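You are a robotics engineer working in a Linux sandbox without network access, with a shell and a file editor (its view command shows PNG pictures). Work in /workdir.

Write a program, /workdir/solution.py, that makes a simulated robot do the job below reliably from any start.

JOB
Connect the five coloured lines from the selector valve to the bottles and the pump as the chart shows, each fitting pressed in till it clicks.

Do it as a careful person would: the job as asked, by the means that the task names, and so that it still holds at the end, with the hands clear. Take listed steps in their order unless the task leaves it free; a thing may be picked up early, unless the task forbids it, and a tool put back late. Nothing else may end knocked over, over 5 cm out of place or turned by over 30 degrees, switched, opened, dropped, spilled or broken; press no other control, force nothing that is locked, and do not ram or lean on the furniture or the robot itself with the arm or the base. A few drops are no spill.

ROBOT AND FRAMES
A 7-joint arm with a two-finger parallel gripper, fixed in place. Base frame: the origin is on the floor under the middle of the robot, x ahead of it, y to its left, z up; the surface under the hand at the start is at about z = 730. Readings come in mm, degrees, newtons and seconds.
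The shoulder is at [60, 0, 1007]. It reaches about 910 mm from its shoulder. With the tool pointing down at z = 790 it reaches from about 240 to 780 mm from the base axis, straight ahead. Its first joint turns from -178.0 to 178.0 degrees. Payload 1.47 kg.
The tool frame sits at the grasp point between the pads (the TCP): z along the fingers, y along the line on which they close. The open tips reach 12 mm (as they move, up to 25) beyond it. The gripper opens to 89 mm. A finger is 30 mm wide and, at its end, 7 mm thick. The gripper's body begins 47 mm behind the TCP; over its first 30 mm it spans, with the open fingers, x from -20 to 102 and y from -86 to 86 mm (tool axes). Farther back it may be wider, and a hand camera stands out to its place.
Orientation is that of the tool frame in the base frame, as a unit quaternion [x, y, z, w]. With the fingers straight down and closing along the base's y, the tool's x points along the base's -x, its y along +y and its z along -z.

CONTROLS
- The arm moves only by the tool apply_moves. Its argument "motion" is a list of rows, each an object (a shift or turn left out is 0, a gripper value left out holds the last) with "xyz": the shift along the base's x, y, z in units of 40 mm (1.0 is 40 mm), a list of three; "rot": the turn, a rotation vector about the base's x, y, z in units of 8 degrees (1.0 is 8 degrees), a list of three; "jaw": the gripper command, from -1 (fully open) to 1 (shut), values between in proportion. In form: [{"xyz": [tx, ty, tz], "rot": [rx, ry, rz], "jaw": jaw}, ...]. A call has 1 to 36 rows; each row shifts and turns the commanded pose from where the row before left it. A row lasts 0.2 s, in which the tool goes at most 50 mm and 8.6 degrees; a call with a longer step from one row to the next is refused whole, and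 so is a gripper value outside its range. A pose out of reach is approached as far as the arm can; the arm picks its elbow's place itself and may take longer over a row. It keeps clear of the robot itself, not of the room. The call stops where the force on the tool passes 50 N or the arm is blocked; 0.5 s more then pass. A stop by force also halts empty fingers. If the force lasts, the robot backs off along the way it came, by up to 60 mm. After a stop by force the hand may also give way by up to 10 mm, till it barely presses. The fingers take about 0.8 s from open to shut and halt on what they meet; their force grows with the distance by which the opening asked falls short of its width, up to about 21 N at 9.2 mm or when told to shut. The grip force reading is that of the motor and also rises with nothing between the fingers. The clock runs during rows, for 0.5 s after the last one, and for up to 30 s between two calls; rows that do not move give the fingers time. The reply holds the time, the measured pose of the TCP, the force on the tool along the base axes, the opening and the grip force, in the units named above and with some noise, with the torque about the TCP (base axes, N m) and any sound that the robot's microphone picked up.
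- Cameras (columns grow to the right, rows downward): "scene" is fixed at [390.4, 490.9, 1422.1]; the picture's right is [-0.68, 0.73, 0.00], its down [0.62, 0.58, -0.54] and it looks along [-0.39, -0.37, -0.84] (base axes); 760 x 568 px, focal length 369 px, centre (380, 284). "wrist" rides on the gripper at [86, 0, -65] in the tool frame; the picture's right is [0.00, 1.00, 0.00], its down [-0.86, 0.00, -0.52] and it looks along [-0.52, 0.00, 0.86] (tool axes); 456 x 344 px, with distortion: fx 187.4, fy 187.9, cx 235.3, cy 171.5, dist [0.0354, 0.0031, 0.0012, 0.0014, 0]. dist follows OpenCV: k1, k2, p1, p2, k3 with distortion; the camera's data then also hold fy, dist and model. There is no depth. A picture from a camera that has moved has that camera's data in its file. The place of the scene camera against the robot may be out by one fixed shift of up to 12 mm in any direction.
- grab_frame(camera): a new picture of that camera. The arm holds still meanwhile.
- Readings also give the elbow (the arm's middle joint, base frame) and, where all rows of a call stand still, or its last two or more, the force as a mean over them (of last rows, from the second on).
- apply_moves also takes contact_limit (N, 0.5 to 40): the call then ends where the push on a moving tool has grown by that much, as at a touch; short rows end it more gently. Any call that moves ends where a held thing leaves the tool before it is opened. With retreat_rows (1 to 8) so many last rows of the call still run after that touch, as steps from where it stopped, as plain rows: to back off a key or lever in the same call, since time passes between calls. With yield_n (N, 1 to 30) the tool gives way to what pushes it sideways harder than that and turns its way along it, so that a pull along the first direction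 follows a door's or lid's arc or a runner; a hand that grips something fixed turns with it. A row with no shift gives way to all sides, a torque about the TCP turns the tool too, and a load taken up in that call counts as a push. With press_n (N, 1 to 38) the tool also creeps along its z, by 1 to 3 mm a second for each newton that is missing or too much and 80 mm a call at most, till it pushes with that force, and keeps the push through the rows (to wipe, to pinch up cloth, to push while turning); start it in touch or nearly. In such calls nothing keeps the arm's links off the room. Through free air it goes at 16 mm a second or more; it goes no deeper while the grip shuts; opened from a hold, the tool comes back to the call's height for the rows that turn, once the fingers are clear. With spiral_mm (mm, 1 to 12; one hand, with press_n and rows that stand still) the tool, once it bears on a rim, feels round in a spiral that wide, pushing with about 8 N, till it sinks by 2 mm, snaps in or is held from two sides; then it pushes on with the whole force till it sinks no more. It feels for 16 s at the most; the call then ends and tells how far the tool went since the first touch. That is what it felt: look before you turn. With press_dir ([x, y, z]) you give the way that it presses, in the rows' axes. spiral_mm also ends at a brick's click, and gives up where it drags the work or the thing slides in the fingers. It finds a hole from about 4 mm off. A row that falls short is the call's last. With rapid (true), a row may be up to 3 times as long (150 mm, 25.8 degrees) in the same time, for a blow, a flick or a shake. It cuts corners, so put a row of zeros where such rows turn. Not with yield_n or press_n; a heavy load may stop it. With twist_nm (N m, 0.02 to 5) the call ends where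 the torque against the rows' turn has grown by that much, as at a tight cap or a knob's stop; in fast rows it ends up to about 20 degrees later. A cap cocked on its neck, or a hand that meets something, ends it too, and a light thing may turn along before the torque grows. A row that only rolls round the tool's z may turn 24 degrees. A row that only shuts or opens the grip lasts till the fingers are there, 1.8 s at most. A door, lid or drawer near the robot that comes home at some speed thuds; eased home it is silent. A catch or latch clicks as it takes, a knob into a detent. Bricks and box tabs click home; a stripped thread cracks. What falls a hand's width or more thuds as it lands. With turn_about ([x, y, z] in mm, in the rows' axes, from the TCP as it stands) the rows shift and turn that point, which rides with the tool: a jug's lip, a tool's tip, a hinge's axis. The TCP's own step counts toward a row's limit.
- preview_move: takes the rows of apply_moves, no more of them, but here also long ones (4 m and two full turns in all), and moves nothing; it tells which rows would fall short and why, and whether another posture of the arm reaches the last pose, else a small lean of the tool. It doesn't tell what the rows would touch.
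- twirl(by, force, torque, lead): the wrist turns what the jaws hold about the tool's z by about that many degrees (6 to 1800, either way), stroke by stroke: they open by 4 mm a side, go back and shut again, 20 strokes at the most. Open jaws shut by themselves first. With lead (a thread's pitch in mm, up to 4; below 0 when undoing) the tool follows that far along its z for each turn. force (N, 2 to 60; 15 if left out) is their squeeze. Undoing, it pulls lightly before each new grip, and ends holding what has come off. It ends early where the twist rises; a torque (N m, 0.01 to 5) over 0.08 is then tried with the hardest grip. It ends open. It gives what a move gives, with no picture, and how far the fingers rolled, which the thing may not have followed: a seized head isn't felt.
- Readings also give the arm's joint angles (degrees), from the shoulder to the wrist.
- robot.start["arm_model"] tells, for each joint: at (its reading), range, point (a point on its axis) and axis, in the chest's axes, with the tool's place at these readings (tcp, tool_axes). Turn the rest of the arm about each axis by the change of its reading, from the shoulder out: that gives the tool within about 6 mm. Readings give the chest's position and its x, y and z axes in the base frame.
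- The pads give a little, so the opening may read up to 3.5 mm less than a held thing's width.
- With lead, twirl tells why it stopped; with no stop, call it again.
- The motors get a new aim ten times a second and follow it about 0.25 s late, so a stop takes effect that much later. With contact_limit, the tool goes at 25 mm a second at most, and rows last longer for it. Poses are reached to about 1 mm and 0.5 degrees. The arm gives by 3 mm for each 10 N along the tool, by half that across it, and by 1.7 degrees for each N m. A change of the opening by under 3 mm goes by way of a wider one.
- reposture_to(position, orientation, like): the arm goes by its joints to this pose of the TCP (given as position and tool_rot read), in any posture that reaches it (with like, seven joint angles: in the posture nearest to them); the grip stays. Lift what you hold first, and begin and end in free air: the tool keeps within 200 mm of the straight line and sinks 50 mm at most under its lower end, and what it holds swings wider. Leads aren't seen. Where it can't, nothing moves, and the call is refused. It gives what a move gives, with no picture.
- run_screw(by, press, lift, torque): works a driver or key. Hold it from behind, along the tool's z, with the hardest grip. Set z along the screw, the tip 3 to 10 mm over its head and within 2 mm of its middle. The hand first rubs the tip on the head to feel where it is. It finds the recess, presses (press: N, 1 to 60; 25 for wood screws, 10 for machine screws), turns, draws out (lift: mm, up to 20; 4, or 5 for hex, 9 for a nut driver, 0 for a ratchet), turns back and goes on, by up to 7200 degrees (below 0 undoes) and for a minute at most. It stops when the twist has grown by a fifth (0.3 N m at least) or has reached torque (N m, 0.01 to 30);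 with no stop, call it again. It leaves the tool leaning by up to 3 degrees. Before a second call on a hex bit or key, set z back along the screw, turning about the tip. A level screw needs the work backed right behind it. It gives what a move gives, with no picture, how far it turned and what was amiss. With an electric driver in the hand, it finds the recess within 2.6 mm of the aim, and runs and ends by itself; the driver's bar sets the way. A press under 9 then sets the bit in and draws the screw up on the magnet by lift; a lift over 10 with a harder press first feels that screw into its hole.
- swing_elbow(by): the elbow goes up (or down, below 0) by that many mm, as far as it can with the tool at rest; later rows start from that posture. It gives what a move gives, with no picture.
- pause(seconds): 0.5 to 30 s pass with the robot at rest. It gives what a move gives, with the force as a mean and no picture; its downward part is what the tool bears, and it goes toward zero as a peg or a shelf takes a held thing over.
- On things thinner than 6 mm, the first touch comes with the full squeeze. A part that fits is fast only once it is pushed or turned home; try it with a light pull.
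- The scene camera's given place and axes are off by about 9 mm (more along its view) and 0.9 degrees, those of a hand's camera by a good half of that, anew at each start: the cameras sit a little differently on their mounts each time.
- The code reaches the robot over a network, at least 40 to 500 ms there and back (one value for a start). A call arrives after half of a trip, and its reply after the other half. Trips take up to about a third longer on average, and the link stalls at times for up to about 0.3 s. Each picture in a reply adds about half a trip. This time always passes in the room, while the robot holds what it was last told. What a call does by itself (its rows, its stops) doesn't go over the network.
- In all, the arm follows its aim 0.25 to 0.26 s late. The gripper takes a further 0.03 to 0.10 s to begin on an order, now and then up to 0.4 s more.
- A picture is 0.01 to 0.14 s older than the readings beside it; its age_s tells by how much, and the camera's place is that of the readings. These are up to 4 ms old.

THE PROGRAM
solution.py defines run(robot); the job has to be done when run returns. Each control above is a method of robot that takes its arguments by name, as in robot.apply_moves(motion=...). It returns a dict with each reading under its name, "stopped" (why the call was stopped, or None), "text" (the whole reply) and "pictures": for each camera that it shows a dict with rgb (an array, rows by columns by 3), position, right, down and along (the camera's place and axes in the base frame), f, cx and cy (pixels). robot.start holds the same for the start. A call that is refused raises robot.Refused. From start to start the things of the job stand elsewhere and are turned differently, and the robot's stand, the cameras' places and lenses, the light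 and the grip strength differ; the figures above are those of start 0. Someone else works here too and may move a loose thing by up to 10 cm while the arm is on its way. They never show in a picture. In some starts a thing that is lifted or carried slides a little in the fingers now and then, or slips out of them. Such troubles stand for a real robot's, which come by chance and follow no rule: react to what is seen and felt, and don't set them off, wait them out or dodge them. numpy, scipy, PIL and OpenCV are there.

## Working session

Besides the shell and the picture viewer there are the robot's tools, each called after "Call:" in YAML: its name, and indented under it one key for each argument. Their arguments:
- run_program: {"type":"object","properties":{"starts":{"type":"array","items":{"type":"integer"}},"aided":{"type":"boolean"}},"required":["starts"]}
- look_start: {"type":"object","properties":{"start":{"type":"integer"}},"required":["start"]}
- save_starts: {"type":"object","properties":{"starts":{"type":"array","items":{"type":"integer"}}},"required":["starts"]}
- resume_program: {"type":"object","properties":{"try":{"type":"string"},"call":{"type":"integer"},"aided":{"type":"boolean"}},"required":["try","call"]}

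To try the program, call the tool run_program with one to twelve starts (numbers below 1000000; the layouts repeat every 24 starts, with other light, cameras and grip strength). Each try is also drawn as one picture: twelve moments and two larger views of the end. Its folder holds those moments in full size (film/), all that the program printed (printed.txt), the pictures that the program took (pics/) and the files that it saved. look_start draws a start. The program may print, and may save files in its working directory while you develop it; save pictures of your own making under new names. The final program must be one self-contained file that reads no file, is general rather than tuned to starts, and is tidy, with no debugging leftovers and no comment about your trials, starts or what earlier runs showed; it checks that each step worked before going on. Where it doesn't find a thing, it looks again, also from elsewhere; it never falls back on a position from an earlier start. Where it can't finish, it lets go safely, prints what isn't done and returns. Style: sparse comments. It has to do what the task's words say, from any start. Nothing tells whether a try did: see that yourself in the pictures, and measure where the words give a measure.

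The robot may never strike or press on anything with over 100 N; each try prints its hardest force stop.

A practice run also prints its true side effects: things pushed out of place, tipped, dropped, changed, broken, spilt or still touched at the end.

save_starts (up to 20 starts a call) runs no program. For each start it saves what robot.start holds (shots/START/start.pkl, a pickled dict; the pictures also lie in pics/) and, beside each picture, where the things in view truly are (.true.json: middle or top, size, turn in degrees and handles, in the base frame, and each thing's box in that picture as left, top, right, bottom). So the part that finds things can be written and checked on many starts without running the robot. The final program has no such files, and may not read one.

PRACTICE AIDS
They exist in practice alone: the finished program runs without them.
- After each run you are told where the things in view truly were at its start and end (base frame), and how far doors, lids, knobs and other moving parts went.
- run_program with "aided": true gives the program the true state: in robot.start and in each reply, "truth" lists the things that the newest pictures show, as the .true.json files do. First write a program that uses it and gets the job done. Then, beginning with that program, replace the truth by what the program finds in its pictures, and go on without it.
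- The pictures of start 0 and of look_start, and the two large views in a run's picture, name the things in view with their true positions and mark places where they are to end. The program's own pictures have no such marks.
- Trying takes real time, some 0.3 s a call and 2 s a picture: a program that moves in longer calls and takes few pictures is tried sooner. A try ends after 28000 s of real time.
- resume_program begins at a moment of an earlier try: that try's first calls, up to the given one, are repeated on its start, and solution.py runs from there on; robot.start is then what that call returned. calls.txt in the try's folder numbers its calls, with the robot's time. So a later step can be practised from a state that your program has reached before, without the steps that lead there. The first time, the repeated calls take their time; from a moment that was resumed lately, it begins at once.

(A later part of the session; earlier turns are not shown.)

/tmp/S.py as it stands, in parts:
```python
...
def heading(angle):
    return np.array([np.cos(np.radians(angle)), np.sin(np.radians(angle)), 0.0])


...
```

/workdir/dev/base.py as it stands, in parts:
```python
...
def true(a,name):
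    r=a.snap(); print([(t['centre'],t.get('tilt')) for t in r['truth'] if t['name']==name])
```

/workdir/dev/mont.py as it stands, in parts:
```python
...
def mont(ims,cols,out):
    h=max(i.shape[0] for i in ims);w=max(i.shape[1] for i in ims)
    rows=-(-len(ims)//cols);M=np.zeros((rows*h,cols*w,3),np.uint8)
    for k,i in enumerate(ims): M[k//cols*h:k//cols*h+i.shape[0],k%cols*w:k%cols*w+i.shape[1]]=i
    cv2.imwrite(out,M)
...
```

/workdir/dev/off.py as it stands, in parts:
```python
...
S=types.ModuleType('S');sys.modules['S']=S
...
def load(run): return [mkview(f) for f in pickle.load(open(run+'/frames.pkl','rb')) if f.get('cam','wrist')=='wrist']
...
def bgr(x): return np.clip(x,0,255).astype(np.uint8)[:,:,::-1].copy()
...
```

```bash
cd /workdir && cat src/60_lines.py src/70_bench.py src/80_hand.py src/90_run.py
```

```text
@dataclass(eq=False)
class Fitting:
    """The middle of a fitting's body, and its axis toward the nose."""
    colour: str
    centre: np.ndarray
    axis: np.ndarray

    @property
    def tip(self):
        return self.centre + self.axis * (BODY / 2 + NOSE)


def true_fittings(truth, colour):
    line = [t for t in truth if t['name'] == colour + ' line']
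    out = []
    for t in truth:
        if t['name'] == colour + ' fitting' and t['tilt'] > 45:
            c = np.array(t['centre'], float)
            d = heading(t['yaw'] + 90)
            out.append(Fitting(colour, c, d))
    return out


class Bench:
    """What stands on the bench, found by looking."""

    def __init__(self, arm, camera):
        self.arm, self.camera = arm, camera
        self.sightings = []
        self.ports = self.seek_valve()
        self.valve_ports = list(self.ports)
        spoke = bearing(self.ports[0].point - self.valve)
        self.calibrate()
        self.yaw = wrap(self.ports[0].yaw + bearing(self.ports[0].point - self.valve) - spoke)
        self.labels = {}
        self.seek_single_ports()
        arm.blocks += self.obstacles()

    @property
    def valve(self):
        return np.mean([port.point for port in self.valve_ports], 0)

    def seek_valve(self):
        arm, level = self.arm, TABLE + PORT_HEIGHT["valve"]
        yaws = arm.outward(arm.position) + np.array([0, -30, 30, -60, -15, 15, 60, -90])
        for view in self.camera.tour((at_height(arm.kinematics.shoulder + 540 * heading(y), level), 400, y, 31)
                                     for y in yaws):
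            guesses = [g for g in find_valve(view) if find_valve_ports(view, g, 0.1)]
            dbg('valve?', guesses)
            for guess in guesses:
                for close in self.camera.tour([(guess, 215, arm.outward(guess), 31)]):
                    points = find_valve_ports(close, guess, 0.3)
                    ports = read_valve(close, points) if points else []
                    if ports:
                        self.sight(close, ports)
                        return ports
        raise Trouble("the selector valve was not found")

    def sight(self, view, ports, offset=0.0):
        seen = []
        for port in ports:
            point = locate_port(view, port.kind, port.point + offset, 8)
            if point is not None:
                self.sightings.append((view, port, view.project(point)))
                seen.append(port)
        return seen

    def calibrate(self):
        """Views the valve from several sides, which pins down both it and the camera's mount."""
        good, outward = 0, self.arm.outward(self.valve)
        sides = ((235, 75, 12), (330, 0, 25), (235, -85, 12), (240, 0, 68), (240, 35, 45), (240, -35, 45), (220, 0, 15))
        for view in self.camera.tour((self.valve, far, outward + swing, pitch) for far, swing, pitch in sides):
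            points = find_valve_ports(view, self.valve, 0.2)
            if points and len(self.sight(view, self.ports, np.mean(points, 0) - self.valve)) >= 3:
                good += 1
                scatter = adjust(self.camera, self.ports, self.sightings)
                dbg('calib', len(self.sightings), round(scatter, 3), self.camera.mount - self.camera.nominal, self.valve, round(apart(self.valve, self.ports[0].point), 2))
                if good >= 4 and scatter < 0.5:
                    return
        raise Trouble("the valve's ports could not be measured")

    def seek_single_ports(self):
        ahead, left = heading(self.yaw), heading(self.yaw + 90)
        spots = ((110, 0), (110, -170), (110, 170), (220, -100), (220, 100))
        for view in self.camera.tour((self.valve - back * ahead + aside * left, 370, self.yaw, 31) for back, aside in spots):
            self.sight(view, self.ports)
            for port in sorted(find_single_ports(view, self.valve), key=lambda p: p.point @ left):
                if min(apart(port.point, p.point) for p in self.ports) < 30:
                    continue
                yaw = self.arm.outward(port.point)
                for close in self.camera.tour([(port.point - 25 * heading(yaw), 175, yaw, 36)]):
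                    point = locate_port(close, port.kind, port.point, 12)
                    if point is not None:
                        self.sight(view, [port])
                        port.point = point
                        self.ports.append(port)
                        self.sight(close, self.ports)
                    else: dbg('false port', port)
            if len(self.ports) >= 10:
                break
        scatter = adjust(self.camera, self.ports, self.sightings)
        dbg('calib', len(self.sightings), round(scatter, 3), self.camera.mount - self.camera.nominal, self.valve, round(apart(self.valve, self.ports[0].point), 2))
        dbg([((p.point - self.valve) @ np.column_stack([ahead, left, UP])).round(1).tolist() for p in self.ports[5:]])

    def obstacles(self):
        ahead, valve = heading(self.yaw), self.valve
        blocks = [Block(valve, valve[2], 50), Block(valve, TABLE + 36, 0, (56, 56), self.yaw)]
        for port in self.ports:
            point, top = port.point, port.point[2]
            if port.kind == "pump":
                blocks += [Block(point, top, 0, (13, 17), self.yaw),
                           Block(point + 51 * ahead, top, 0, (40, 29), self.yaw)]
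            elif port.kind == "bottle":
                blocks += [Block(point, top, 28), Block(point + 32 * ahead, top, 0, (7, 9), self.yaw),
                           Block(point, TABLE + 6, 0, (40, 37), self.yaw)]
        return blocks


def grasp_pose(fitting, lean):
    """The pads on the body's sides, behind its shoulder and just over the table; camera on the tube's side."""
    along = heading(bearing(fitting.axis))
    stance = np.array([bearing(-along), -lean, 0.0])
    axes = tool_axes(*stance)
    position = fitting.centre + along * (BODY / 2 - 2.5 - axes @ (-FINGER_HALF, 0, FINGER_TIP) @ along)
    return at_height(position, TABLE + 0.5 - axes[2] @ (FINGER_HALF, 0, FINGER_TIP)), stance


class Plugger:
    """Picks fittings up and presses them into ports."""

    def __init__(self, arm, camera, bench):
        self.arm, self.camera, self.bench = arm, camera, bench
        self.balls = np.vstack([finger_balls(AJAR), hand_balls(AJAR)])
        self.held = None

    def room(self, position, stance):
        return clearance(self.arm.blocks, self.balls, position, tool_axes(*stance))

    def over_port(self, held, port, yaw, height):
        """The pose that holds the fitting upright with its tip that high over the port."""
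        stance = np.array([yaw, np.degrees(np.arctan2(-held.axis[0], held.axis[2])), 0.0])
        return port.point + height * UP - tool_axes(*stance) @ held.tip, stance

    def plug_yaws(self, held, port):
        """Directions from which hand and arm can get at the port, best first."""
        blocks, rated = self.arm.blocks, []
        for yaw in self.bench.yaw + np.arange(-70, 36, 7):
            position, stance = self.over_port(held, port, yaw, -NOSE)
            axes = tool_axes(*stance)
            room = min(clearance([b for b in blocks if b.top > port.point[2] + 2], finger_balls(AJAR), position, axes) + 3,
                       clearance(blocks, hand_balls(AJAR), position, axes))
            strain = self.arm.kinematics.postures(position, axes, blocks)[1] if room > 3 else []
            if len(strain):
                rated.append((min(strain) / 20 - min(room, 13) + 0.03 * abs(yaw - self.bench.yaw), yaw))
        return [yaw for _, yaw in sorted(rated)]

    def carries(self, held, port, position, stance, spot):
        """Low, clear ways from a grasp to just over the port, as lists of stops."""
        for yaw, bridged in itertools.product(self.plug_yaws(held, port)[:5], (False, True)):
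            end = self.over_port(held, port, yaw, 10)
            for lift in range(0, 161, 20):
                stops = [(position + UP * (45 + lift), stance)]
                front = (end[0] - 70 * heading(yaw) + UP * (12 + lift / 2), end[1])
                if spot is not None:
                    toward = heading(bearing(port.point - spot))
                    side = yaw + np.clip(wrap(bearing(-toward) - yaw), -70, 70)
                    top = at_height(spot + 20 * -toward - 60 * heading(side), TABLE + 420)
                    stops += [(at_height((position + top) / 2, TABLE + 330), stance * (1, 0, 0)),
                              (top, np.array([side, 0, 0])),
                              (top - 40 * UP, np.array([side, 0, 0])),
                              (at_height((top + front[0]) / 2, TABLE + 310), np.array([(side + yaw) / 2, 15, 0]))]
                stops += (self.arm.bridge(stops[-1], front) if bridged else []) + [front]
                if min(self.room(*pose) for pose in waypoints(stops, 15, 6)) > 14:
                    yield stops + [end]
                    break

    def approach(self, held, port, position, stance, spot):
        for stops in self.carries(held, port, position, stance, spot):
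            legs = self.arm.way_to(position + 35 * UP, stance, stops)
            if legs:
                return legs, stops
        raise Trouble("the arm has no way from the fitting to its port")

    def pick(self, fitting, port, spot=None):
        arm = self.arm
        leans = (20, 15) if port.kind == "valve" else (16, 10, 4)
        rooms = [min(self.room(p + UP * h, s) for h in (0, 30, 60)) for p, s in (grasp_pose(fitting, a) for a in leans)]
        dbg('rooms', np.round(rooms))
        lean = leans[int(np.argmax(np.minimum(rooms, 5)))]
        if max(rooms) < 1:
            raise Trouble("no room")
        position, stance = grasp_pose(fitting, lean)
        stance[0] = arm.natural(stance[0], position)
        axes = tool_axes(*stance)
        held = Fitting(fitting.colour, (fitting.centre - position) @ axes, fitting.axis @ axes)
        legs, stops = self.approach(held, port, position, stance, spot)
        yaw = stops[-1][1][0]
        dbg('yaw', round(yaw), 'stops', len(stops), 'lift', stops[0][0][2] - position[2])
        arm.jaws(AJAR)
        arm.follow(legs)
        info(step='pre'); self.camera.look()
        arm.glide(position + 3 * UP, stance, pace=8)
        arm.settle_at(position, stance)
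        dbg('touch', arm.position - position, arm.force)
        arm.jaws(0)
        info(step='grasp'); self.camera.look()
        dbg('grasp', arm.position - position, arm.force, arm.opening)
        self.held = Fitting(fitting.colour, (fitting.centre - arm.position) @ arm.axes * (1, 0, 1), held.axis)
        arm.glide(position + 25 * UP, pace=8)
        if spot is not None:
            arm.follow(arm.route(stops[:3], stops[3:]), holding=True)
            info(step='hang'); v = self.camera.look()
            dbg('hang', [((t['centre'] - arm.position) @ arm.axes, t['tilt']) for t in v.truth if t['name'] == fitting.colour + ' fitting'])
            stops = stops[3:]
        arm.follow(arm.route(stops[:-1], stops[-1:]), holding=True)
        info(step='front'); self.camera.look()
        arm.glide(*stops[-1], pace=12)
        return yaw

    def press(self, port, yaw, offset):
        arm = self.arm
        position, stance = self.over_port(self.held, port, yaw, 2)
        arm.settle_at(position + offset, stance)
        arm.sounds, idle, touched, trace = "", arm.force, None, []
        for count in range(1, 20):
            push = arm.force - idle
            arm.shift(np.array([0.2 * push[0], 0.2 * push[1], -2.0]))
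            push = arm.force - idle
            trace.append((round(position[2] - 2 - arm.position[2], 1), round(push[2], 1)))
            if touched is None and push[2] > 1.2:
                touched = arm.position[2]
            if "snap" in arm.sounds or push[2] > 20 or (push[2] > 6.5 and touched - arm.position[2] < 0.8):
                break
        dbg('press', offset[:2], ' '.join(f'{a}/{b}' for a, b in trace), (arm.position - position)[:2])
        if "snap" in arm.sounds:
            return idle
        arm.shift(UP * 2 * count)
        return None

    def ease(self, goal):
        for _ in range(6):
            excess = self.arm.force - goal
            if np.linalg.norm(excess) < 1.8:
                break
            self.arm.shift(np.clip(excess * (0.15, 0.15, 0.55), -6, 6))

    def insert(self, port, yaw):
        arm = self.arm
        grid = [(1.5 * i, 1.7 * (j + i % 2 / 2)) for i in range(-4, 5) for j in range(-3, 3)]
        for along, across in sorted(grid, key=lambda g: np.hypot(g[0], 1.8 * g[1]))[:17]:
            idle = self.press(port, yaw, along * heading(yaw) + across * heading(yaw + 90))
            if idle is not None:
                break
        else:
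            raise Trouble("the fitting did not go in")
        seat = arm.position[2]
        self.ease(idle - 4 * UP)
        dbg('pull', arm.force - idle, round(arm.position[2] - seat, 1))
        self.ease(idle + 12 * UP)
        dbg('home', arm.force - idle, round(arm.position[2] - seat, 1))
        self.ease(idle + UP)
        arm.jaws(AJAR)
        port.plugged = True
        arm.blocks.append(Block(port.point, port.point[2] + BODY + CONE, BODY_R))
        arm.glide(arm.position - 60 * arm.axes[:, 2], pace=10)
        info(step='done'); self.camera.look()


def run(robot):
    arm = Arm(robot)
    camera = Camera(arm)
    b = Bench(arm, camera)
    ahead, left = heading(b.yaw), heading(b.yaw + 90)
    uv = lambda p: ((np.array(p) - b.valve) @ np.column_stack([ahead, left, UP])).round().tolist()
    arm.travel(at_height(b.valve - 60 * ahead, TABLE + 200), (b.yaw, 70, 0))
    info(step='chart', ports=[(p.kind, p.point, p.name) for p in b.ports], yaw=b.yaw); camera.look()
    for port, name in zip(sorted(b.ports[5:], key=lambda p: p.point @ left), "WASTE BUFFER PUMP DMF WATER".split()):
        port.name = name
    ports = {p.name: p for p in b.ports}
    hand = Plugger(arm, camera, b)

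    def survey():
        arm.travel(at_height(arm.position, max(arm.position[2], TABLE + 190)), arm.stance)
        arm.jaws(WIDE)
        return list(camera.tour((at_height(b.valve + u * ahead + v * left, TABLE), 360, b.yaw, pitch)
                                for u, v, pitch in ((-60, 0, 31), (-180, 140, 41), (-180, -160, 41))))

    for colour, a, z, spot in (("red", "2", "DMF", None), ("white", "PUMP", "3", None), ("yellow", "WASTE", "4", (-200, -10)),
                               ("blue", "WATER", "1", (-200, 20)), ("green", "BUFFER", "5", (-200, 0))):
        for port in (ports[a], ports[z]):
            info(step='overview', colour=colour, port=port.name)
            views = survey()
            truth = list({(t['name'], tuple(np.array(t['centre']) // 4)): t for v in views for t in v.truth}.values())
            fs = true_fittings(truth, colour)
            dbg(colour, port.name, [(uv(t['centre']), t.get('yaw'), t['tilt']) for t in truth if t['name'] == colour + ' fitting'])
            try:
                if not fs: raise Trouble('none')
                far = ports[a if ports[a].kind != 'valve' else z].point
                f = (max if port.kind == 'valve' else min)(fs, key=lambda f: apart(f.centre, far))
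                f.centre[2] = max(f.centre[2], 736.4)
                ref = np.mean([g.centre for g in fs], 0) if port is ports[a] else ports[a].point
                f.axis *= np.sign(f.axis @ (f.centre - ref))
                f.centre -= f.axis
                hand.insert(port, hand.pick(f, port, b.valve + spot[0] * ahead + spot[1] * left if spot and port is ports[a] else None))
            except Trouble as e:
                dbg('TROUBLE', e)
                arm.jaws(AJAR)
                break
    info(step='end')
    survey()
```

```bash
cd /workdir && cat dev/hooks.py dev/off.py dev/fake.py dev/mont.py dev/sel.py; ls runs
```

```text
# ---- development hooks ----
import pickle as _pickle, time as _time, traceback as _tb, sys as _sys
np.set_printoptions(precision=2, suppress=True, linewidth=160)
_LOG = dict(views=[], notes=[], calls=0, clock=0)
def dbg(*a): print(f"[{_LOG['calls']} {_LOG['clock']:.0f}s v{len(_LOG['views'])-1}]", *a)
class _Spy:
    def __init__(s, r): s._r = r; s.start = r.start; s.Refused = r.Refused; s.truth = r.start.get('truth')
    def __getattr__(s, n):
        f = getattr(s._r, n)
        def g(**k):
            try: r = f(**k)
            except s._r.Refused as e:
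                dbg('REFUSED', n, e); raise
            _LOG['calls'] += 1; _LOG['clock'] = r.get('clock', _LOG['clock'])
            if n == 'grab_frame': s.truth = r.get('truth')
            if r.get('heard'): dbg('heard', r['heard'])
            if r.get('stopped') and 'as much as was asked' not in r['stopped']: dbg('stopped', n, r['stopped'])
            if n == 'reposture_to' and np.abs(np.array(r['joint angles']) - k['like']).max() > 12: dbg('posture', np.array(k['like']).round(), r['joint angles'])
            if 'position' in r: _LOG['notes'].append((_LOG['calls'], n, r['clock'], r['position'], r.get('mean force', r['wrist_force']), r['opening'], r['joint angles'], r['moment']))
            return r
        return g
_vinit = View.__init__
def _vi(self, camera, picture):
    _vinit(self, camera, picture)
    fr = _sys._getframe(1); names = []
    while fr and len(names) < 4: names.append(fr.f_code.co_name); fr = fr.f_back
    tag = [n for n in names if n not in ('look', 'look_at', '__init__')]
    self.truth = getattr(camera.arm.robot, 'truth', None)
    _LOG['views'].append(dict(picture, p=self.tcp, R=self.tool, opening=self.opening, truth=self.truth, tag=(tag or [''])[0], call=_LOG['calls'], info=dict(_LOG.get('info', {}))))
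    _LOG['camera'] = camera
View.__init__ = _vi
_run = run
def run(robot):
    t = _time.time()
    try: _run(_Spy(robot))
    except Exception: _tb.print_exc(file=_sys.stdout)
    finally:
        cam = _LOG.pop('camera', None)
        for v in _LOG['views']: v['mount'] = cam.mount; v['nominal'] = cam.nominal
        _pickle.dump(_LOG['views'], open('frames.pkl', 'wb')); _pickle.dump({k: v for k, v in _LOG.items() if k != 'views'}, open('log.pkl', 'wb'))
        dbg('real time', round(_time.time() - t), 'cpu', round(_time.process_time()))
def info(**k): _LOG.setdefault('info', {}).update(k)
import pickle,glob,types,sys,os,numpy as np,cv2
sys.path.insert(0,'/workdir/dev')
from mont import mont
np.set_printoptions(precision=2,suppress=True,linewidth=170)
S=types.ModuleType('S');sys.modules['S']=S
S.dbg=lambda *a:None
src=''.join(open(f).read() for f in sorted(glob.glob('/workdir/src/*.py')))
open('/tmp/S.py','w').write(src)
exec(compile(src,'/tmp/S.py','exec'),S.__dict__)
NS=types.SimpleNamespace
def mkview(f,cam=None):
    st=np.column_stack([f[k] for k in ('right','down','along')])
    nom=np.concatenate([(f['position']-f['p'])@st,np.zeros(3)])
    cam=cam or NS(mount=f.get('mount',nom),nominal=f.get('nominal',nom))
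    cam.arm=NS(position=f['p'],axes=f['R'],opening=f['opening'])
    v=S.View(cam,f);v.f=f;return v
def load(run): return [mkview(f) for f in pickle.load(open(run+'/frames.pkl','rb')) if f.get('cam','wrist')=='wrist']
def shot(s):
    d=pickle.load(open(f'/workdir/shots/{s}/start.pkl','rb'))
    return mkview(dict(d['pictures']['wrist'],p=np.array(d['position']),R=S.Rotation.from_quat(d['tool_rot']).as_matrix(),opening=d['opening']))
def bgr(x): return np.clip(x,0,255).astype(np.uint8)[:,:,::-1].copy()
def uv(p): return np.array([(p[0]+p[1])/2**.5,(p[1]-p[0])/2**.5,p[2]])
from off import *
import json
class Fake:
    class Refused(Exception): pass
    def __init__(s,n):
        s.start=pickle.load(open(f'/workdir/shots/{n}/start.pkl','rb')); s.r=dict(s.start); s.log=[]
    def reposture_to(s,position,orientation,like):
        s.r.update({'position':position,'tool_rot':orientation,'joint angles':like}); s.log.append(np.array(like)); return s.r
    def apply_moves(s,motion,**k):
        for m in motion:
            s.r['position']=np.array(s.r['position'])+40*np.array(m.get('xyz',(0,0,0)))
            s.r['tool_rot']=(S.Rotation.from_rotvec(8*np.array(m.get('rot',(0,0,0))),degrees=True)*S.Rotation.from_quat(s.r['tool_rot'])).as_quat()
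        return s.r
def bench(valve):
    b=S.Bench.__new__(S.Bench); b.yaw=45.; a,l=S.heading(45),S.heading(135); v=np.array([*valve[:2],790.])
    b.valve_ports=[S.Port('valve',v+38*S.heading(45+72*(2-k)),45,str(k+1)) for k in range(5)]
    b.ports=b.valve_ports+[S.Port(k,S.at_height(v+u*a+w*l,z),45,n) for k,u,w,z,n in (('pump',-42,-112,830,'PUMP'),('bottle',-6,-198,840,'BUFFER'),('bottle',-101,-266,840,'WASTE'),('bottle',4,120,840,'DMF'),('bottle',4,205,840,'WATER'))]
    return b
import sys,pickle,cv2,numpy as np
def mont(ims,cols,out):
    h=max(i.shape[0] for i in ims);w=max(i.shape[1] for i in ims)
    rows=-(-len(ims)//cols);M=np.zeros((rows*h,cols*w,3),np.uint8)
    for k,i in enumerate(ims): M[k//cols*h:k//cols*h+i.shape[0],k%cols*w:k%cols*w+i.shape[1]]=i
    cv2.imwrite(out,M)
if __name__=='__main__':
    F=pickle.load(open(sys.argv[1]+'/frames.pkl','rb'));sc=float(sys.argv[2]);cols=int(sys.argv[3])
    idx=eval(sys.argv[4]) if len(sys.argv)>4 else range(len(F))
    crop=eval(sys.argv[5]) if len(sys.argv)>5 else None
    ims=[]
    for k in idx:
        im=F[k]['rgb'][:,:,::-1]
        s=sc*456/im.shape[1]
        if crop: im=im[crop[1]:crop[3],crop[0]:crop[2]]
        im=cv2.resize(im,None,fx=s,fy=s,interpolation=cv2.INTER_CUBIC)
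        cv2.putText(im,f"{k} {F[k].get('tag','')}",(5,18),0,.6,(0,0,255),2);ims.append(im)
    mont(ims,cols,'v/m.png')
import sys,pickle,cv2,numpy as np
from mont import mont
# usage: sel.py steps scale cols crop run...
steps=sys.argv[1].split(',');sc=float(sys.argv[2]);cols=int(sys.argv[3]);crop=eval(sys.argv[4]);ims=[]
for r in sys.argv[5:]:
    F=pickle.load(open(r+'/frames.pkl','rb'))
    for k,f in enumerate(F):
        if f['info'].get('step') in steps or str(k) in steps:
            im=f['rgb'][:,:,::-1]
            if crop: im=im[crop[1]:crop[3],crop[0]:crop[2]]
            im=cv2.resize(im,None,fx=sc,fy=sc,interpolation=cv2.INTER_CUBIC)
            cv2.putText(im,f"s{r.split('start')[-1]}:{k} {f['info'].get('step','')} {f['info'].get('port','')}",(3,14),0,.5,(0,0,255),2);ims.append(im)
mont(ims,cols,'v/m.png')
003_start0
004_start21
005_start0
006_start0
007_start0
008_start0
009_start0
010_start0
011_start0
011_start3
011_start6
012_start0
012_start1
012_start5
013_start0
013_start1
013_start5
014_start16
014_start19
014_start2
014_start3
014_start7
014_start9
```

View /workdir/start0/pics/000_scene.png

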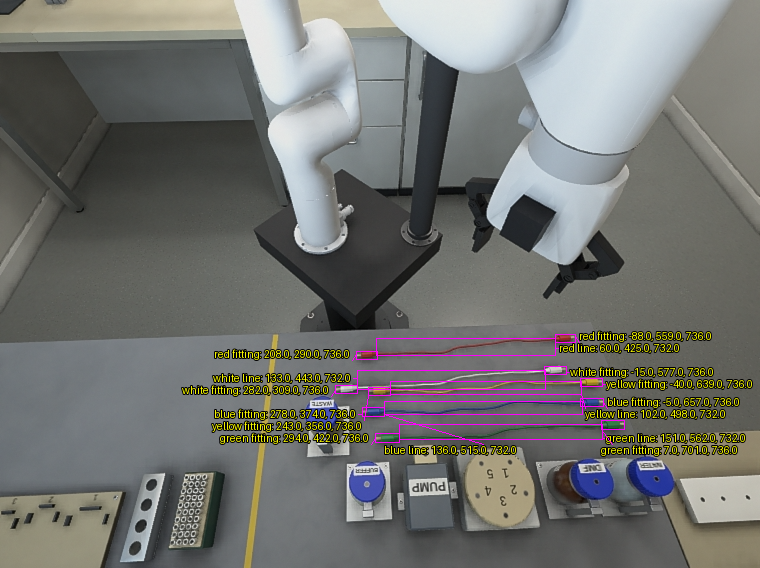

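```bash
cd /workdir && ls runs/014_start2 runs/014_start2/film | head -50; cat runs/014_start2/printed.txt | cut -c1-220 | head -150
```

```text
runs/014_start2:
calls.txt
film
film.png
frames.pkl
log.pkl
pics
printed.txt
solution.py

runs/014_start2/film:
00_0s.png
01_33s.png
02_80s.png
03_116s.png
04_162s.png
05_254s.png
06_353s.png
07_541s.png
08_633s.png
09_740s.png
10_912s.png
11_1059s.png
[9 9s v1] valve? [array([347.63, 572.87, 790.  ])]
[15 16s v2] digits [0.69 0.83]
[22 24s v3] calib 10 0.005 [ 6.16  5.32 -1.47 -0.59  0.27 -0.03] [343.2  562.43 789.05] 37.24
[28 30s v4] calib 15 0.022 [ 7.78  6.2  -3.08 -0.36 -0.07 -0.04] [343.41 562.28 788.1 ] 37.69
[35 37s v5] calib 20 0.033 [ 7.64  6.02 -4.76 -0.45 -0.1   0.06] [343.01 562.27 789.61] 37.71
[47 51s v6] calib 25 0.033 [ 7.56  6.07 -4.53 -0.46 -0.09 -0.1 ] [343.02 562.24 790.  ] 37.62
[83 84s v12] calib 60 0.055 [ 8.81  5.74 -6.9  -0.56 -0.36  0.26] [343.02 562.14 790.08] 37.97
[83 84s v12] [[-102.5, -264.5, 49.7], [-7.0, -198.1, 49.3], [-42.5, -111.7, 39.4], [4.5, 119.7, 50.9], [5.2, 204.8, 50.3]]
[110 114s v16] red 2 [([-239.0, 227.0, -54.0], 45.0, 90), ([-241.0, -173.0, -54.0], 45.0, 90)]
[110 114s v16] rooms [94. 94.]
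[110 114s v16] yaw 38 stops 3 lift 45.0
[126 134s v17] touch [0.28 0.72 0.95] [0.12 0.35 5.55]
[129 136s v18] grasp [1.38 1.72 1.65] [1.4  1.89 6.06] 12.5
[150 165s v19] heard snap
[150 165s v19] press [0. 0.] 0.1/0.6 1.8/2.6 2.8/4.0 3.7/5.2 4.7/7.4 5.4/8.6 6.1/10.5 9.2/8.1 [ 0.08 -0.39]
[156 173s v19] pull [ 1.09 -2.32 -7.93] 0.8
[162 182s v19] home [-0.52 -2.73 11.86] -1.0
[194 219s v23] red DMF [([-232.0, 230.0, -54.0], 105.0, 90), ([12.0, 36.0, 10.0], -117.0, 0)]
[194 219s v23] rooms [ 88.  94. 102.]
[194 219s v23] yaw 45 stops 3 lift 45.0
[206 236s v24] touch [-0.48  0.15  0.17] [ 0.23 -0.03  0.13]
[209 238s v25] grasp [-0.18  0.45  0.27] [ 0.04 -0.34  0.12] 13.0
[230 266s v26] heard snap
[230 266s v26] press [0. 0.] 0.2/-0.4 1.9/1.0 3.4/3.6 4.4/4.0 4.5/4.1 5.4/6.5 6.2/8.6 6.8/10.2 9.5/8.9 [-0.31 -0.1 ]
[236 275s v26] pull [-1.98  0.53 -6.67] 0.5
[242 283s v26] home [-1.83 -3.84 11.55] -1.5
[257 302s v27] posture [ 71.   0.   0. 130. -69.  19.  86.] [58.0, 0.1, 13.2, 130.2, -68.2, 19.7, 85.9]
[271 315s v30] white PUMP [([-201.0, 154.0, -54.0], 38.0, 90), ([-241.0, -244.0, -54.0], 43.0, 90)]
[271 315s v30] rooms [60. 57. 55.]
[271 315s v30] TROUBLE the arm has no way from the fitting to its port
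[290 354s v33] yellow WASTE [([-178.0, 238.0, -54.0], 44.0, 90), ([-177.0, -162.0, -53.0], 47.0, 88)]
[290 354s v33] rooms [62. 62. 58.]
[290 354s v33] yaw -11 stops 7 lift 45.0
[303 371s v34] touch [-0.05 -0.09  0.27] [-0.19 -0.12  0.03]
[306 373s v35] grasp [-0.05 -0.09  0.27] [-0.02 -0.33 -0.01] 13.1
[317 386s v36] hang [(array([ 44.39,  -6.  , 378.86]), 4), (array([-7.26, -0.2 , 24.79]), 73)]
[335 409s v37] heard snap
[335 409s v37] press [0. 0.] -0.3/0.3 1.4/2.2 2.7/3.9 4.0/6.2 5.0/8.5 6.0/10.8 9.2/8.3 [-0.06  0.22]
[341 418s v37] pull [-0.92  0.58 -4.48] 0.3
[347 426s v37] home [-0.8  -0.56 11.85] -0.8
[377 459s v41] yellow 4 [([-144.0, 9.0, -50.0], -118.0, 68), ([-103.0, -265.0, 60.0], -169.0, 1)]
[377 459s v41] rooms [29. 31.]
[377 459s v41] yaw 24 stops 3 lift 45.0
[392 479s v42] touch [-0.56 -0.71  0.05] [-0.14  0.11  0.06]
[395 482s v43] grasp [-0.56 -0.61  0.15] [0.14 0.3  0.36] 13.3
[415 508s v44] press [0. 0.] -0.5/-0.1 2.2/0.2 2.9/3.2 3.0/6.0 3.0/7.9 [0.62 1.23]
[423 519s v44] press [-1.02 -1.39] -0.4/-0.6 1.6/-0.3 2.9/1.7 3.1/5.9 3.2/8.6 [-0.98 -1.17]
[433 533s v44] press [-1.72  0.16] -0.8/0.1 1.9/-0.1 3.1/2.0 3.2/6.2 3.3/9.7 [-1.28  0.93]
[440 543s v44] press [ 1.72 -0.16] 0.3/-0.3 1.7/-0.1 2.9/2.2 3.0/6.1 3.2/8.9 [ 1.12 -0.07]
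[450 556s v44] press [1.02 1.39] -0.2/0.1 1.7/-0.1 2.9/1.9 3.0/5.2 3.2/8.4 [1.32 1.93]
[461 572s v44] heard snap
[461 572s v44] press [-2.73 -1.24] 0.1/-0.0 2.3/0.3 3.8/1.3 4.8/2.6 6.5/3.9 7.5/6.5 8.0/7.8 8.6/9.6 11.6/8.1 [-2.88 -1.67]
[467 580s v44] pull [ 0.28 -0.24 -7.25] 1.6
[473 588s v44] home [-0.81 -1.89 10.47] -0.6
[503 622s v48] blue WATER [([-146.0, 171.0, -54.0], 54.0, 90), ([-199.0, -220.0, -54.0], 33.0, 90)]
[503 622s v48] rooms [64. 67. 68.]
[503 622s v48] yaw 45 stops 7 lift 45.0
[515 638s v49] touch [ 0.12 -0.57 -0.13] [-0.01  0.04  0.4 ]
[518 640s v50] grasp [ 0.12 -0.57 -0.23] [ 0.03 -0.03  0.16] 13.0
[527 650s v51] hang [(array([-7.68,  0.13, 24.91]), 74), (array([ 90.56,  17.9 , 374.76]), 5)]
[548 678s v52] heard snap
[548 678s v52] press [0. 0.] -0.6/-0.5 0.7/1.5 2.4/2.2 2.8/3.2 4.2/4.1 4.8/5.8 5.3/7.5 6.2/9.3 6.6/9.8 10.5/8.6 [-0.45 -0.23]
[554 686s v52] pull [-0.35 -0.31 -8.59] 1.6
[560 695s v52] home [-0.77 -4.37 11.81] -0.3
[589 729s v56] blue 1 [([5.0, 205.0, 60.0], 67.0, 0), ([-90.0, -65.0, -52.0], 26.0, 80)]
[589 729s v56] rooms [2. 3.]
[589 729s v56] yaw 17 stops 3 lift 45.0
[601 745s v57] touch [-0.11 -0.16 -0.1 ] [-0.13 -0.2  -0.09]
[604 747s v58] grasp [-0.11 -0.16 -0.1 ] [-0.14  0.29  0.15] 12.8
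[623 773s v59] press [0. 0.] -0.7/-0.1 -0.3/2.7 -0.1/6.1 -0.0/10.0 [-0.57  1.19]
[634 789s v59] heard snap
[634 789s v59] press [-1.18 -1.26] -0.4/0.5 -0.1/3.5 1.9/4.2 3.3/4.8 3.8/6.4 4.4/8.9 5.3/11.1 5.8/12.6 9.0/11.6 [-2.27 -0.81]
[640 797s v59] pull [-0.43 -0.66 -5.23] 0.3
[646 805s v59] home [-0.59 -3.   12.81] -0.4
[676 839s v63] green BUFFER [([-84.0, 209.0, -54.0], 44.0, 90), ([-97.0, -190.0, -54.0], 39.0, 90)]
[676 839s v63] rooms [3. 5. 3.]
[676 839s v63] yaw -4 stops 7 lift 45.0
[689 859s v64] touch [ 0.2  -0.14  0.06] [-0.08  0.23  0.21]
[692 862s v65] grasp [ 0.3  -0.14 -0.04] [-0.03 -0.1  -0.26] 12.1
[711 884s v66] hang [(array([ 53.5 , -19.65, 380.77]), 7), (array([-7.01, -0.49, 22.81]), 80)]
[732 911s v67] heard snap
[732 911s v67] press [0. 0.] -0.2/0.5 1.2/2.3 2.9/4.1 3.6/5.9 4.5/8.3 4.8/8.9 7.7/8.1 [-0.41 -0.36]
[738 919s v67] pull [ 0.18 -0.44 -6.52] 1.0
[744 927s v67] home [-2.56 -2.14 12.4 ] -2.0
[774 960s v71] green 5 [([-221.0, -87.0, -54.0], 95.0, 90), ([-7.0, -198.0, 60.0], -161.0, 0)]
[774 960s v71] rooms [50. 55.]
[774 960s v71] yaw 24 stops 3 lift 45.0
[785 975s v72] touch [-0.12  0.22 -0.05] [ 0.2  -0.12  0.3 ]
[788 978s v73] grasp [-0.12  0.22 -0.05] [ 0.48 -0.01  0.04] 12.8
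[810 1007s v74] heard snap
[810 1007s v74] press [0. 0.] -0.5/-0.3 1.3/1.6 2.5/2.8 3.7/3.5 4.5/6.0 5.3/7.4 6.1/9.9 9.2/7.9 [-0.45 -0.02]
[816 1016s v74] pull [-0.56 -0.94 -2.49] 0.3
[822 1024s v74] home [-1.06 -1.88 11.21] -1.2
[851 1059s v78] real time 808 cpu 45
```

```bash
cd /workdir && python3 dev/sel.py 14,15,16,54,55,56 1.4 3 None runs/014_start2
```

```text
(no output)
```

View /workdir/v/m.png

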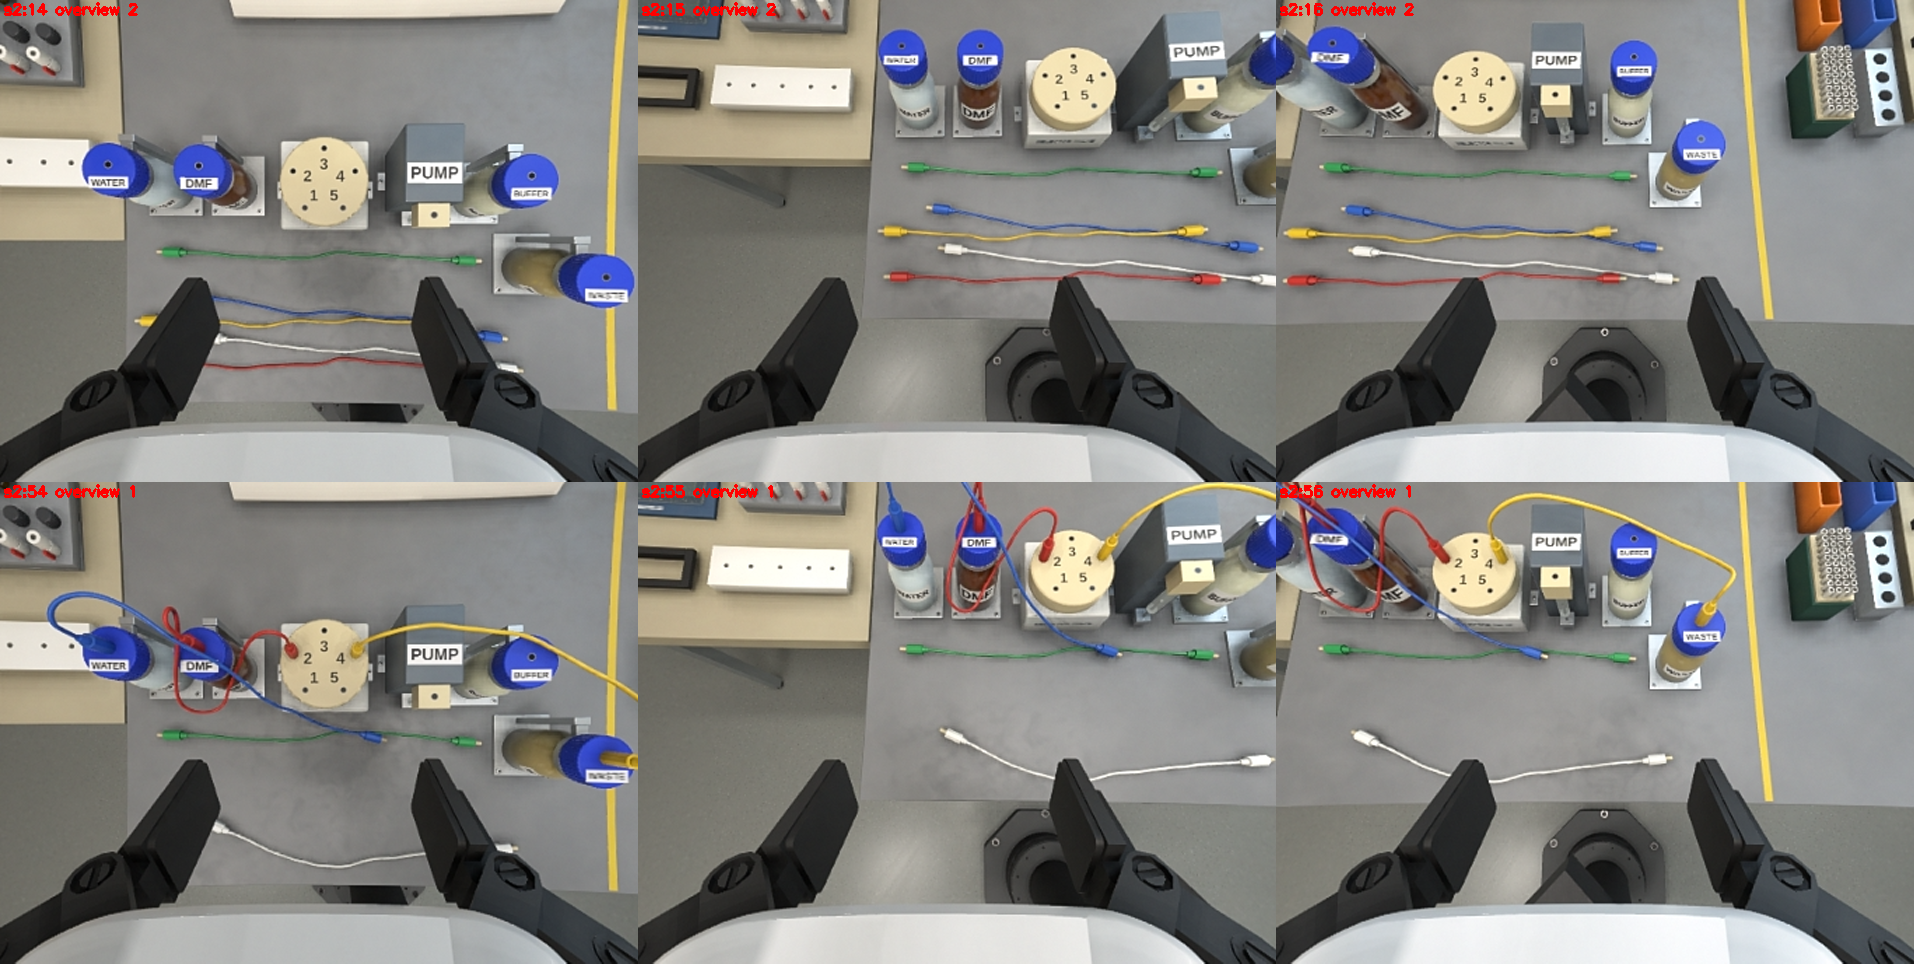

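```bash
cd /workdir && cat > dev/t.py <<'E'
from off import *
import json
ims=[]
for s in range(24):
    d=pickle.load(open(f'shots/{s}/start.pkl','rb')); p=d['pictures']['scene']
    T=json.load(open(glob.glob(f'shots/{s}/pics/*scene*.true.json')[0]))
    T=T if isinstance(T,list) else T['things']
    fs=[t for t in T if 'fitting' in t['name']]
    c=np.mean([t['centre'] for t in fs],0)
    a,l=S.heading(45),S.heading(135)
    U,V=np.meshgrid(np.arange(130,-130,-1.25),np.arange(295,-295,-1.25),indexing='ij')
    P=c+U[...,None]*a+V[...,None]*l-p['position']
    x=P@p['right']/(P@p['along'])*p['f']+p['cx'];y=P@p['down']/(P@p['along'])*p['f']+p['cy']
    im=bgr(cv2.remap(p['rgb'],x.astype('f'),y.astype('f'),cv2.INTER_CUBIC))
    cv2.putText(im,str(s),(200,200),0,.6,(0,0,255),2);ims.append(im)
mont(ims,4,'v/m.png')
E
python3 dev/t.py
```

```text
(no output)
```

View /workdir/v/m.png

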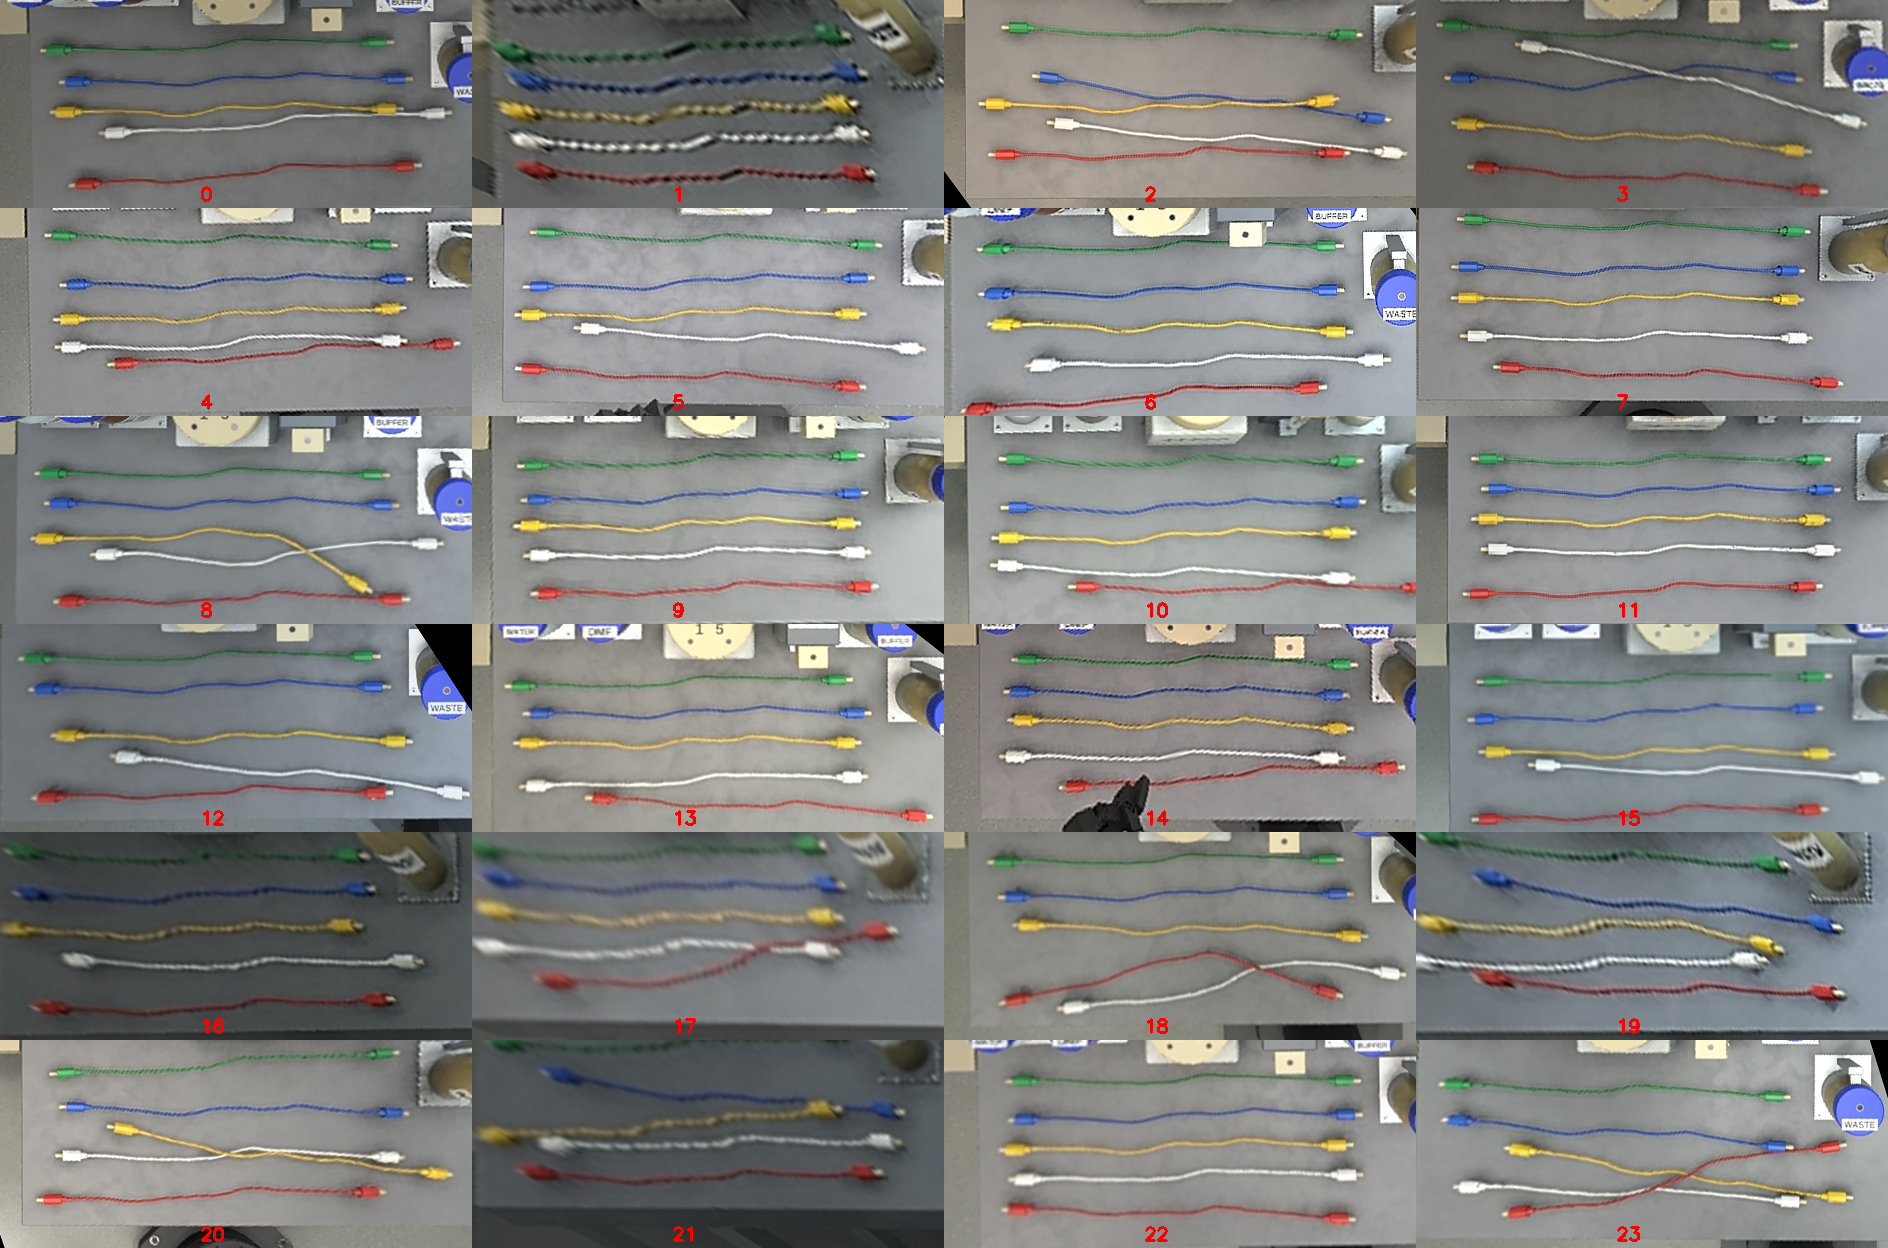

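```bash
cd /workdir && for s in 9 19; do grep -n -m16 "" runs/014_start$s/printed.txt | cut -c1-200; done; grep -h "REFUSED" runs/014_*/printed.txt | cut -c1-250 | head; python3 dev/sel.py 7,8,9,10,11,12 1.0 4 None runs/014_start9 runs/014_start19
```

```text
1:[7 8s v1] valve? [array([301.07, 594.53, 790.  ])]
2:[14 18s v2] digits [0.7  0.85]
3:[21 27s v3] calib 10 0.011 [-0.15 -1.21 -0.25  0.2   0.15  0.01] [307.29 597.26 791.39] 37.61
4:[27 34s v4] calib 15 0.022 [-0.09 -2.04  0.25  0.07  0.24 -0.01] [307.83 597.43 789.58] 37.89
5:[34 43s v5] calib 20 0.03 [-0.42 -2.   -1.39  0.02  0.27  0.15] [307.59 597.28 790.54] 37.96
6:[46 60s v6] calib 25 0.052 [-0.32 -1.99 -0.42  0.02  0.25 -0.06] [307.56 597.29 790.46] 37.81
7:[70 90s v10] false port Port(kind='pump', point=array([356.56, 488.29, 830.  ]), yaw=0.0, name='', plugged=False)
8:[97 125s v14] false port Port(kind='bottle', point=array([687.56, 318.29, 840.  ]), yaw=0.0, name='', plugged=False)
9:[119 154s v17] calib 57 0.063 [-0.27 -1.71 -1.56  0.09  0.23  0.12] [307.6  597.32 790.46] 38.02
10:[119 154s v17] [[-101.8, -264.7, 49.6], [-6.5, -198.0, 49.7], [4.6, 120.1, 50.0], [4.8, 205.0, 50.1]]
11:[141 183s v21] red 2 [([-250.0, 205.0, -54.0], 46.0, 90), ([-247.0, -196.0, -54.0], 46.0, 90)]
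12:[141 183s v21] rooms [91. 91.]
13:[141 183s v21] yaw 38 stops 3 lift 45.0
14:[156 207s v22] touch [ 0.46 -0.09 -0.15] [-0.3   0.34  1.06]
15:[159 209s v23] grasp [ 0.46 -0.09 -0.15] [ 0.01 -0.06 -0.2 ] 12.4
16:[181 244s v24] heard snap
1:[7 9s v1] valve? []
2:[12 16s v2] valve? [array([340.78, 502.  , 790.  ])]
3:[18 24s v3] digits [0.7  0.84]
4:[25 34s v4] calib 10 0.007 [ 0.01  1.24  0.07 -0.16 -0.27 -0.04] [343.65 491.68 787.72] 38.18
5:[31 43s v5] calib 14 0.02 [-1.42  2.36 -0.06  0.09  0.02  0.01] [343.28 491.75 788.87] 38.01
6:[38 54s v6] calib 19 0.041 [-2.11  2.52 -3.48  0.03  0.12 -0.6 ] [343.02 491.49 789.97] 38.44
7:[50 72s v7] calib 24 0.052 [-1.83  2.68 -2.14  0.05  0.07 -0.47] [342.95 491.52 790.36] 38.17
8:[106 151s v16] calib 58 0.069 [-0.53  2.59 -1.16  0.03 -0.25  0.3 ] [342.97 491.55 790.34] 38.03
9:[106 151s v16] [[-104.7, -263.7, 49.1], [-8.6, -198.0, 49.3], [5.7, 119.9, 50.2], [6.9, 204.9, 50.2]]
10:[122 176s v19] tour (array([332.32, 250.95, 730.  ]), 360, np.float64(45.831049791564226), 41) the arm has no way there
11:[122 176s v19] red 2 [([-236.0, 150.0, -54.0], 43.0, 90), ([-259.0, -249.0, -54.0], 42.0, 90)]
12:[122 176s v19] rooms [72. 71.]
13:[122 176s v19] yaw 39 stops 3 lift 45.0
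14:[137 202s v20] touch [ 0.02 -0.21 -0.35] [-0.24  0.09  0.74]
15:[140 205s v21] grasp [ 0.12 -0.01 -0.35] [ 0.18 -0.03  0.04] 12.7
16:[146 216s v21] REFUSED reposture_to it found no way there; nothing moved
[127 148s v17] REFUSED reposture_to it found no way there; nothing moved
[128 151s v17] REFUSED reposture_to it found no way there; nothing moved
[146 216s v21] REFUSED reposture_to it found no way there; nothing moved
[300 370s v32] REFUSED reposture_to it found no way there; nothing moved
[301 373s v32] REFUSED reposture_to it found no way there; nothing moved
[302 376s v32] REFUSED reposture_to it found no way there; nothing moved
```

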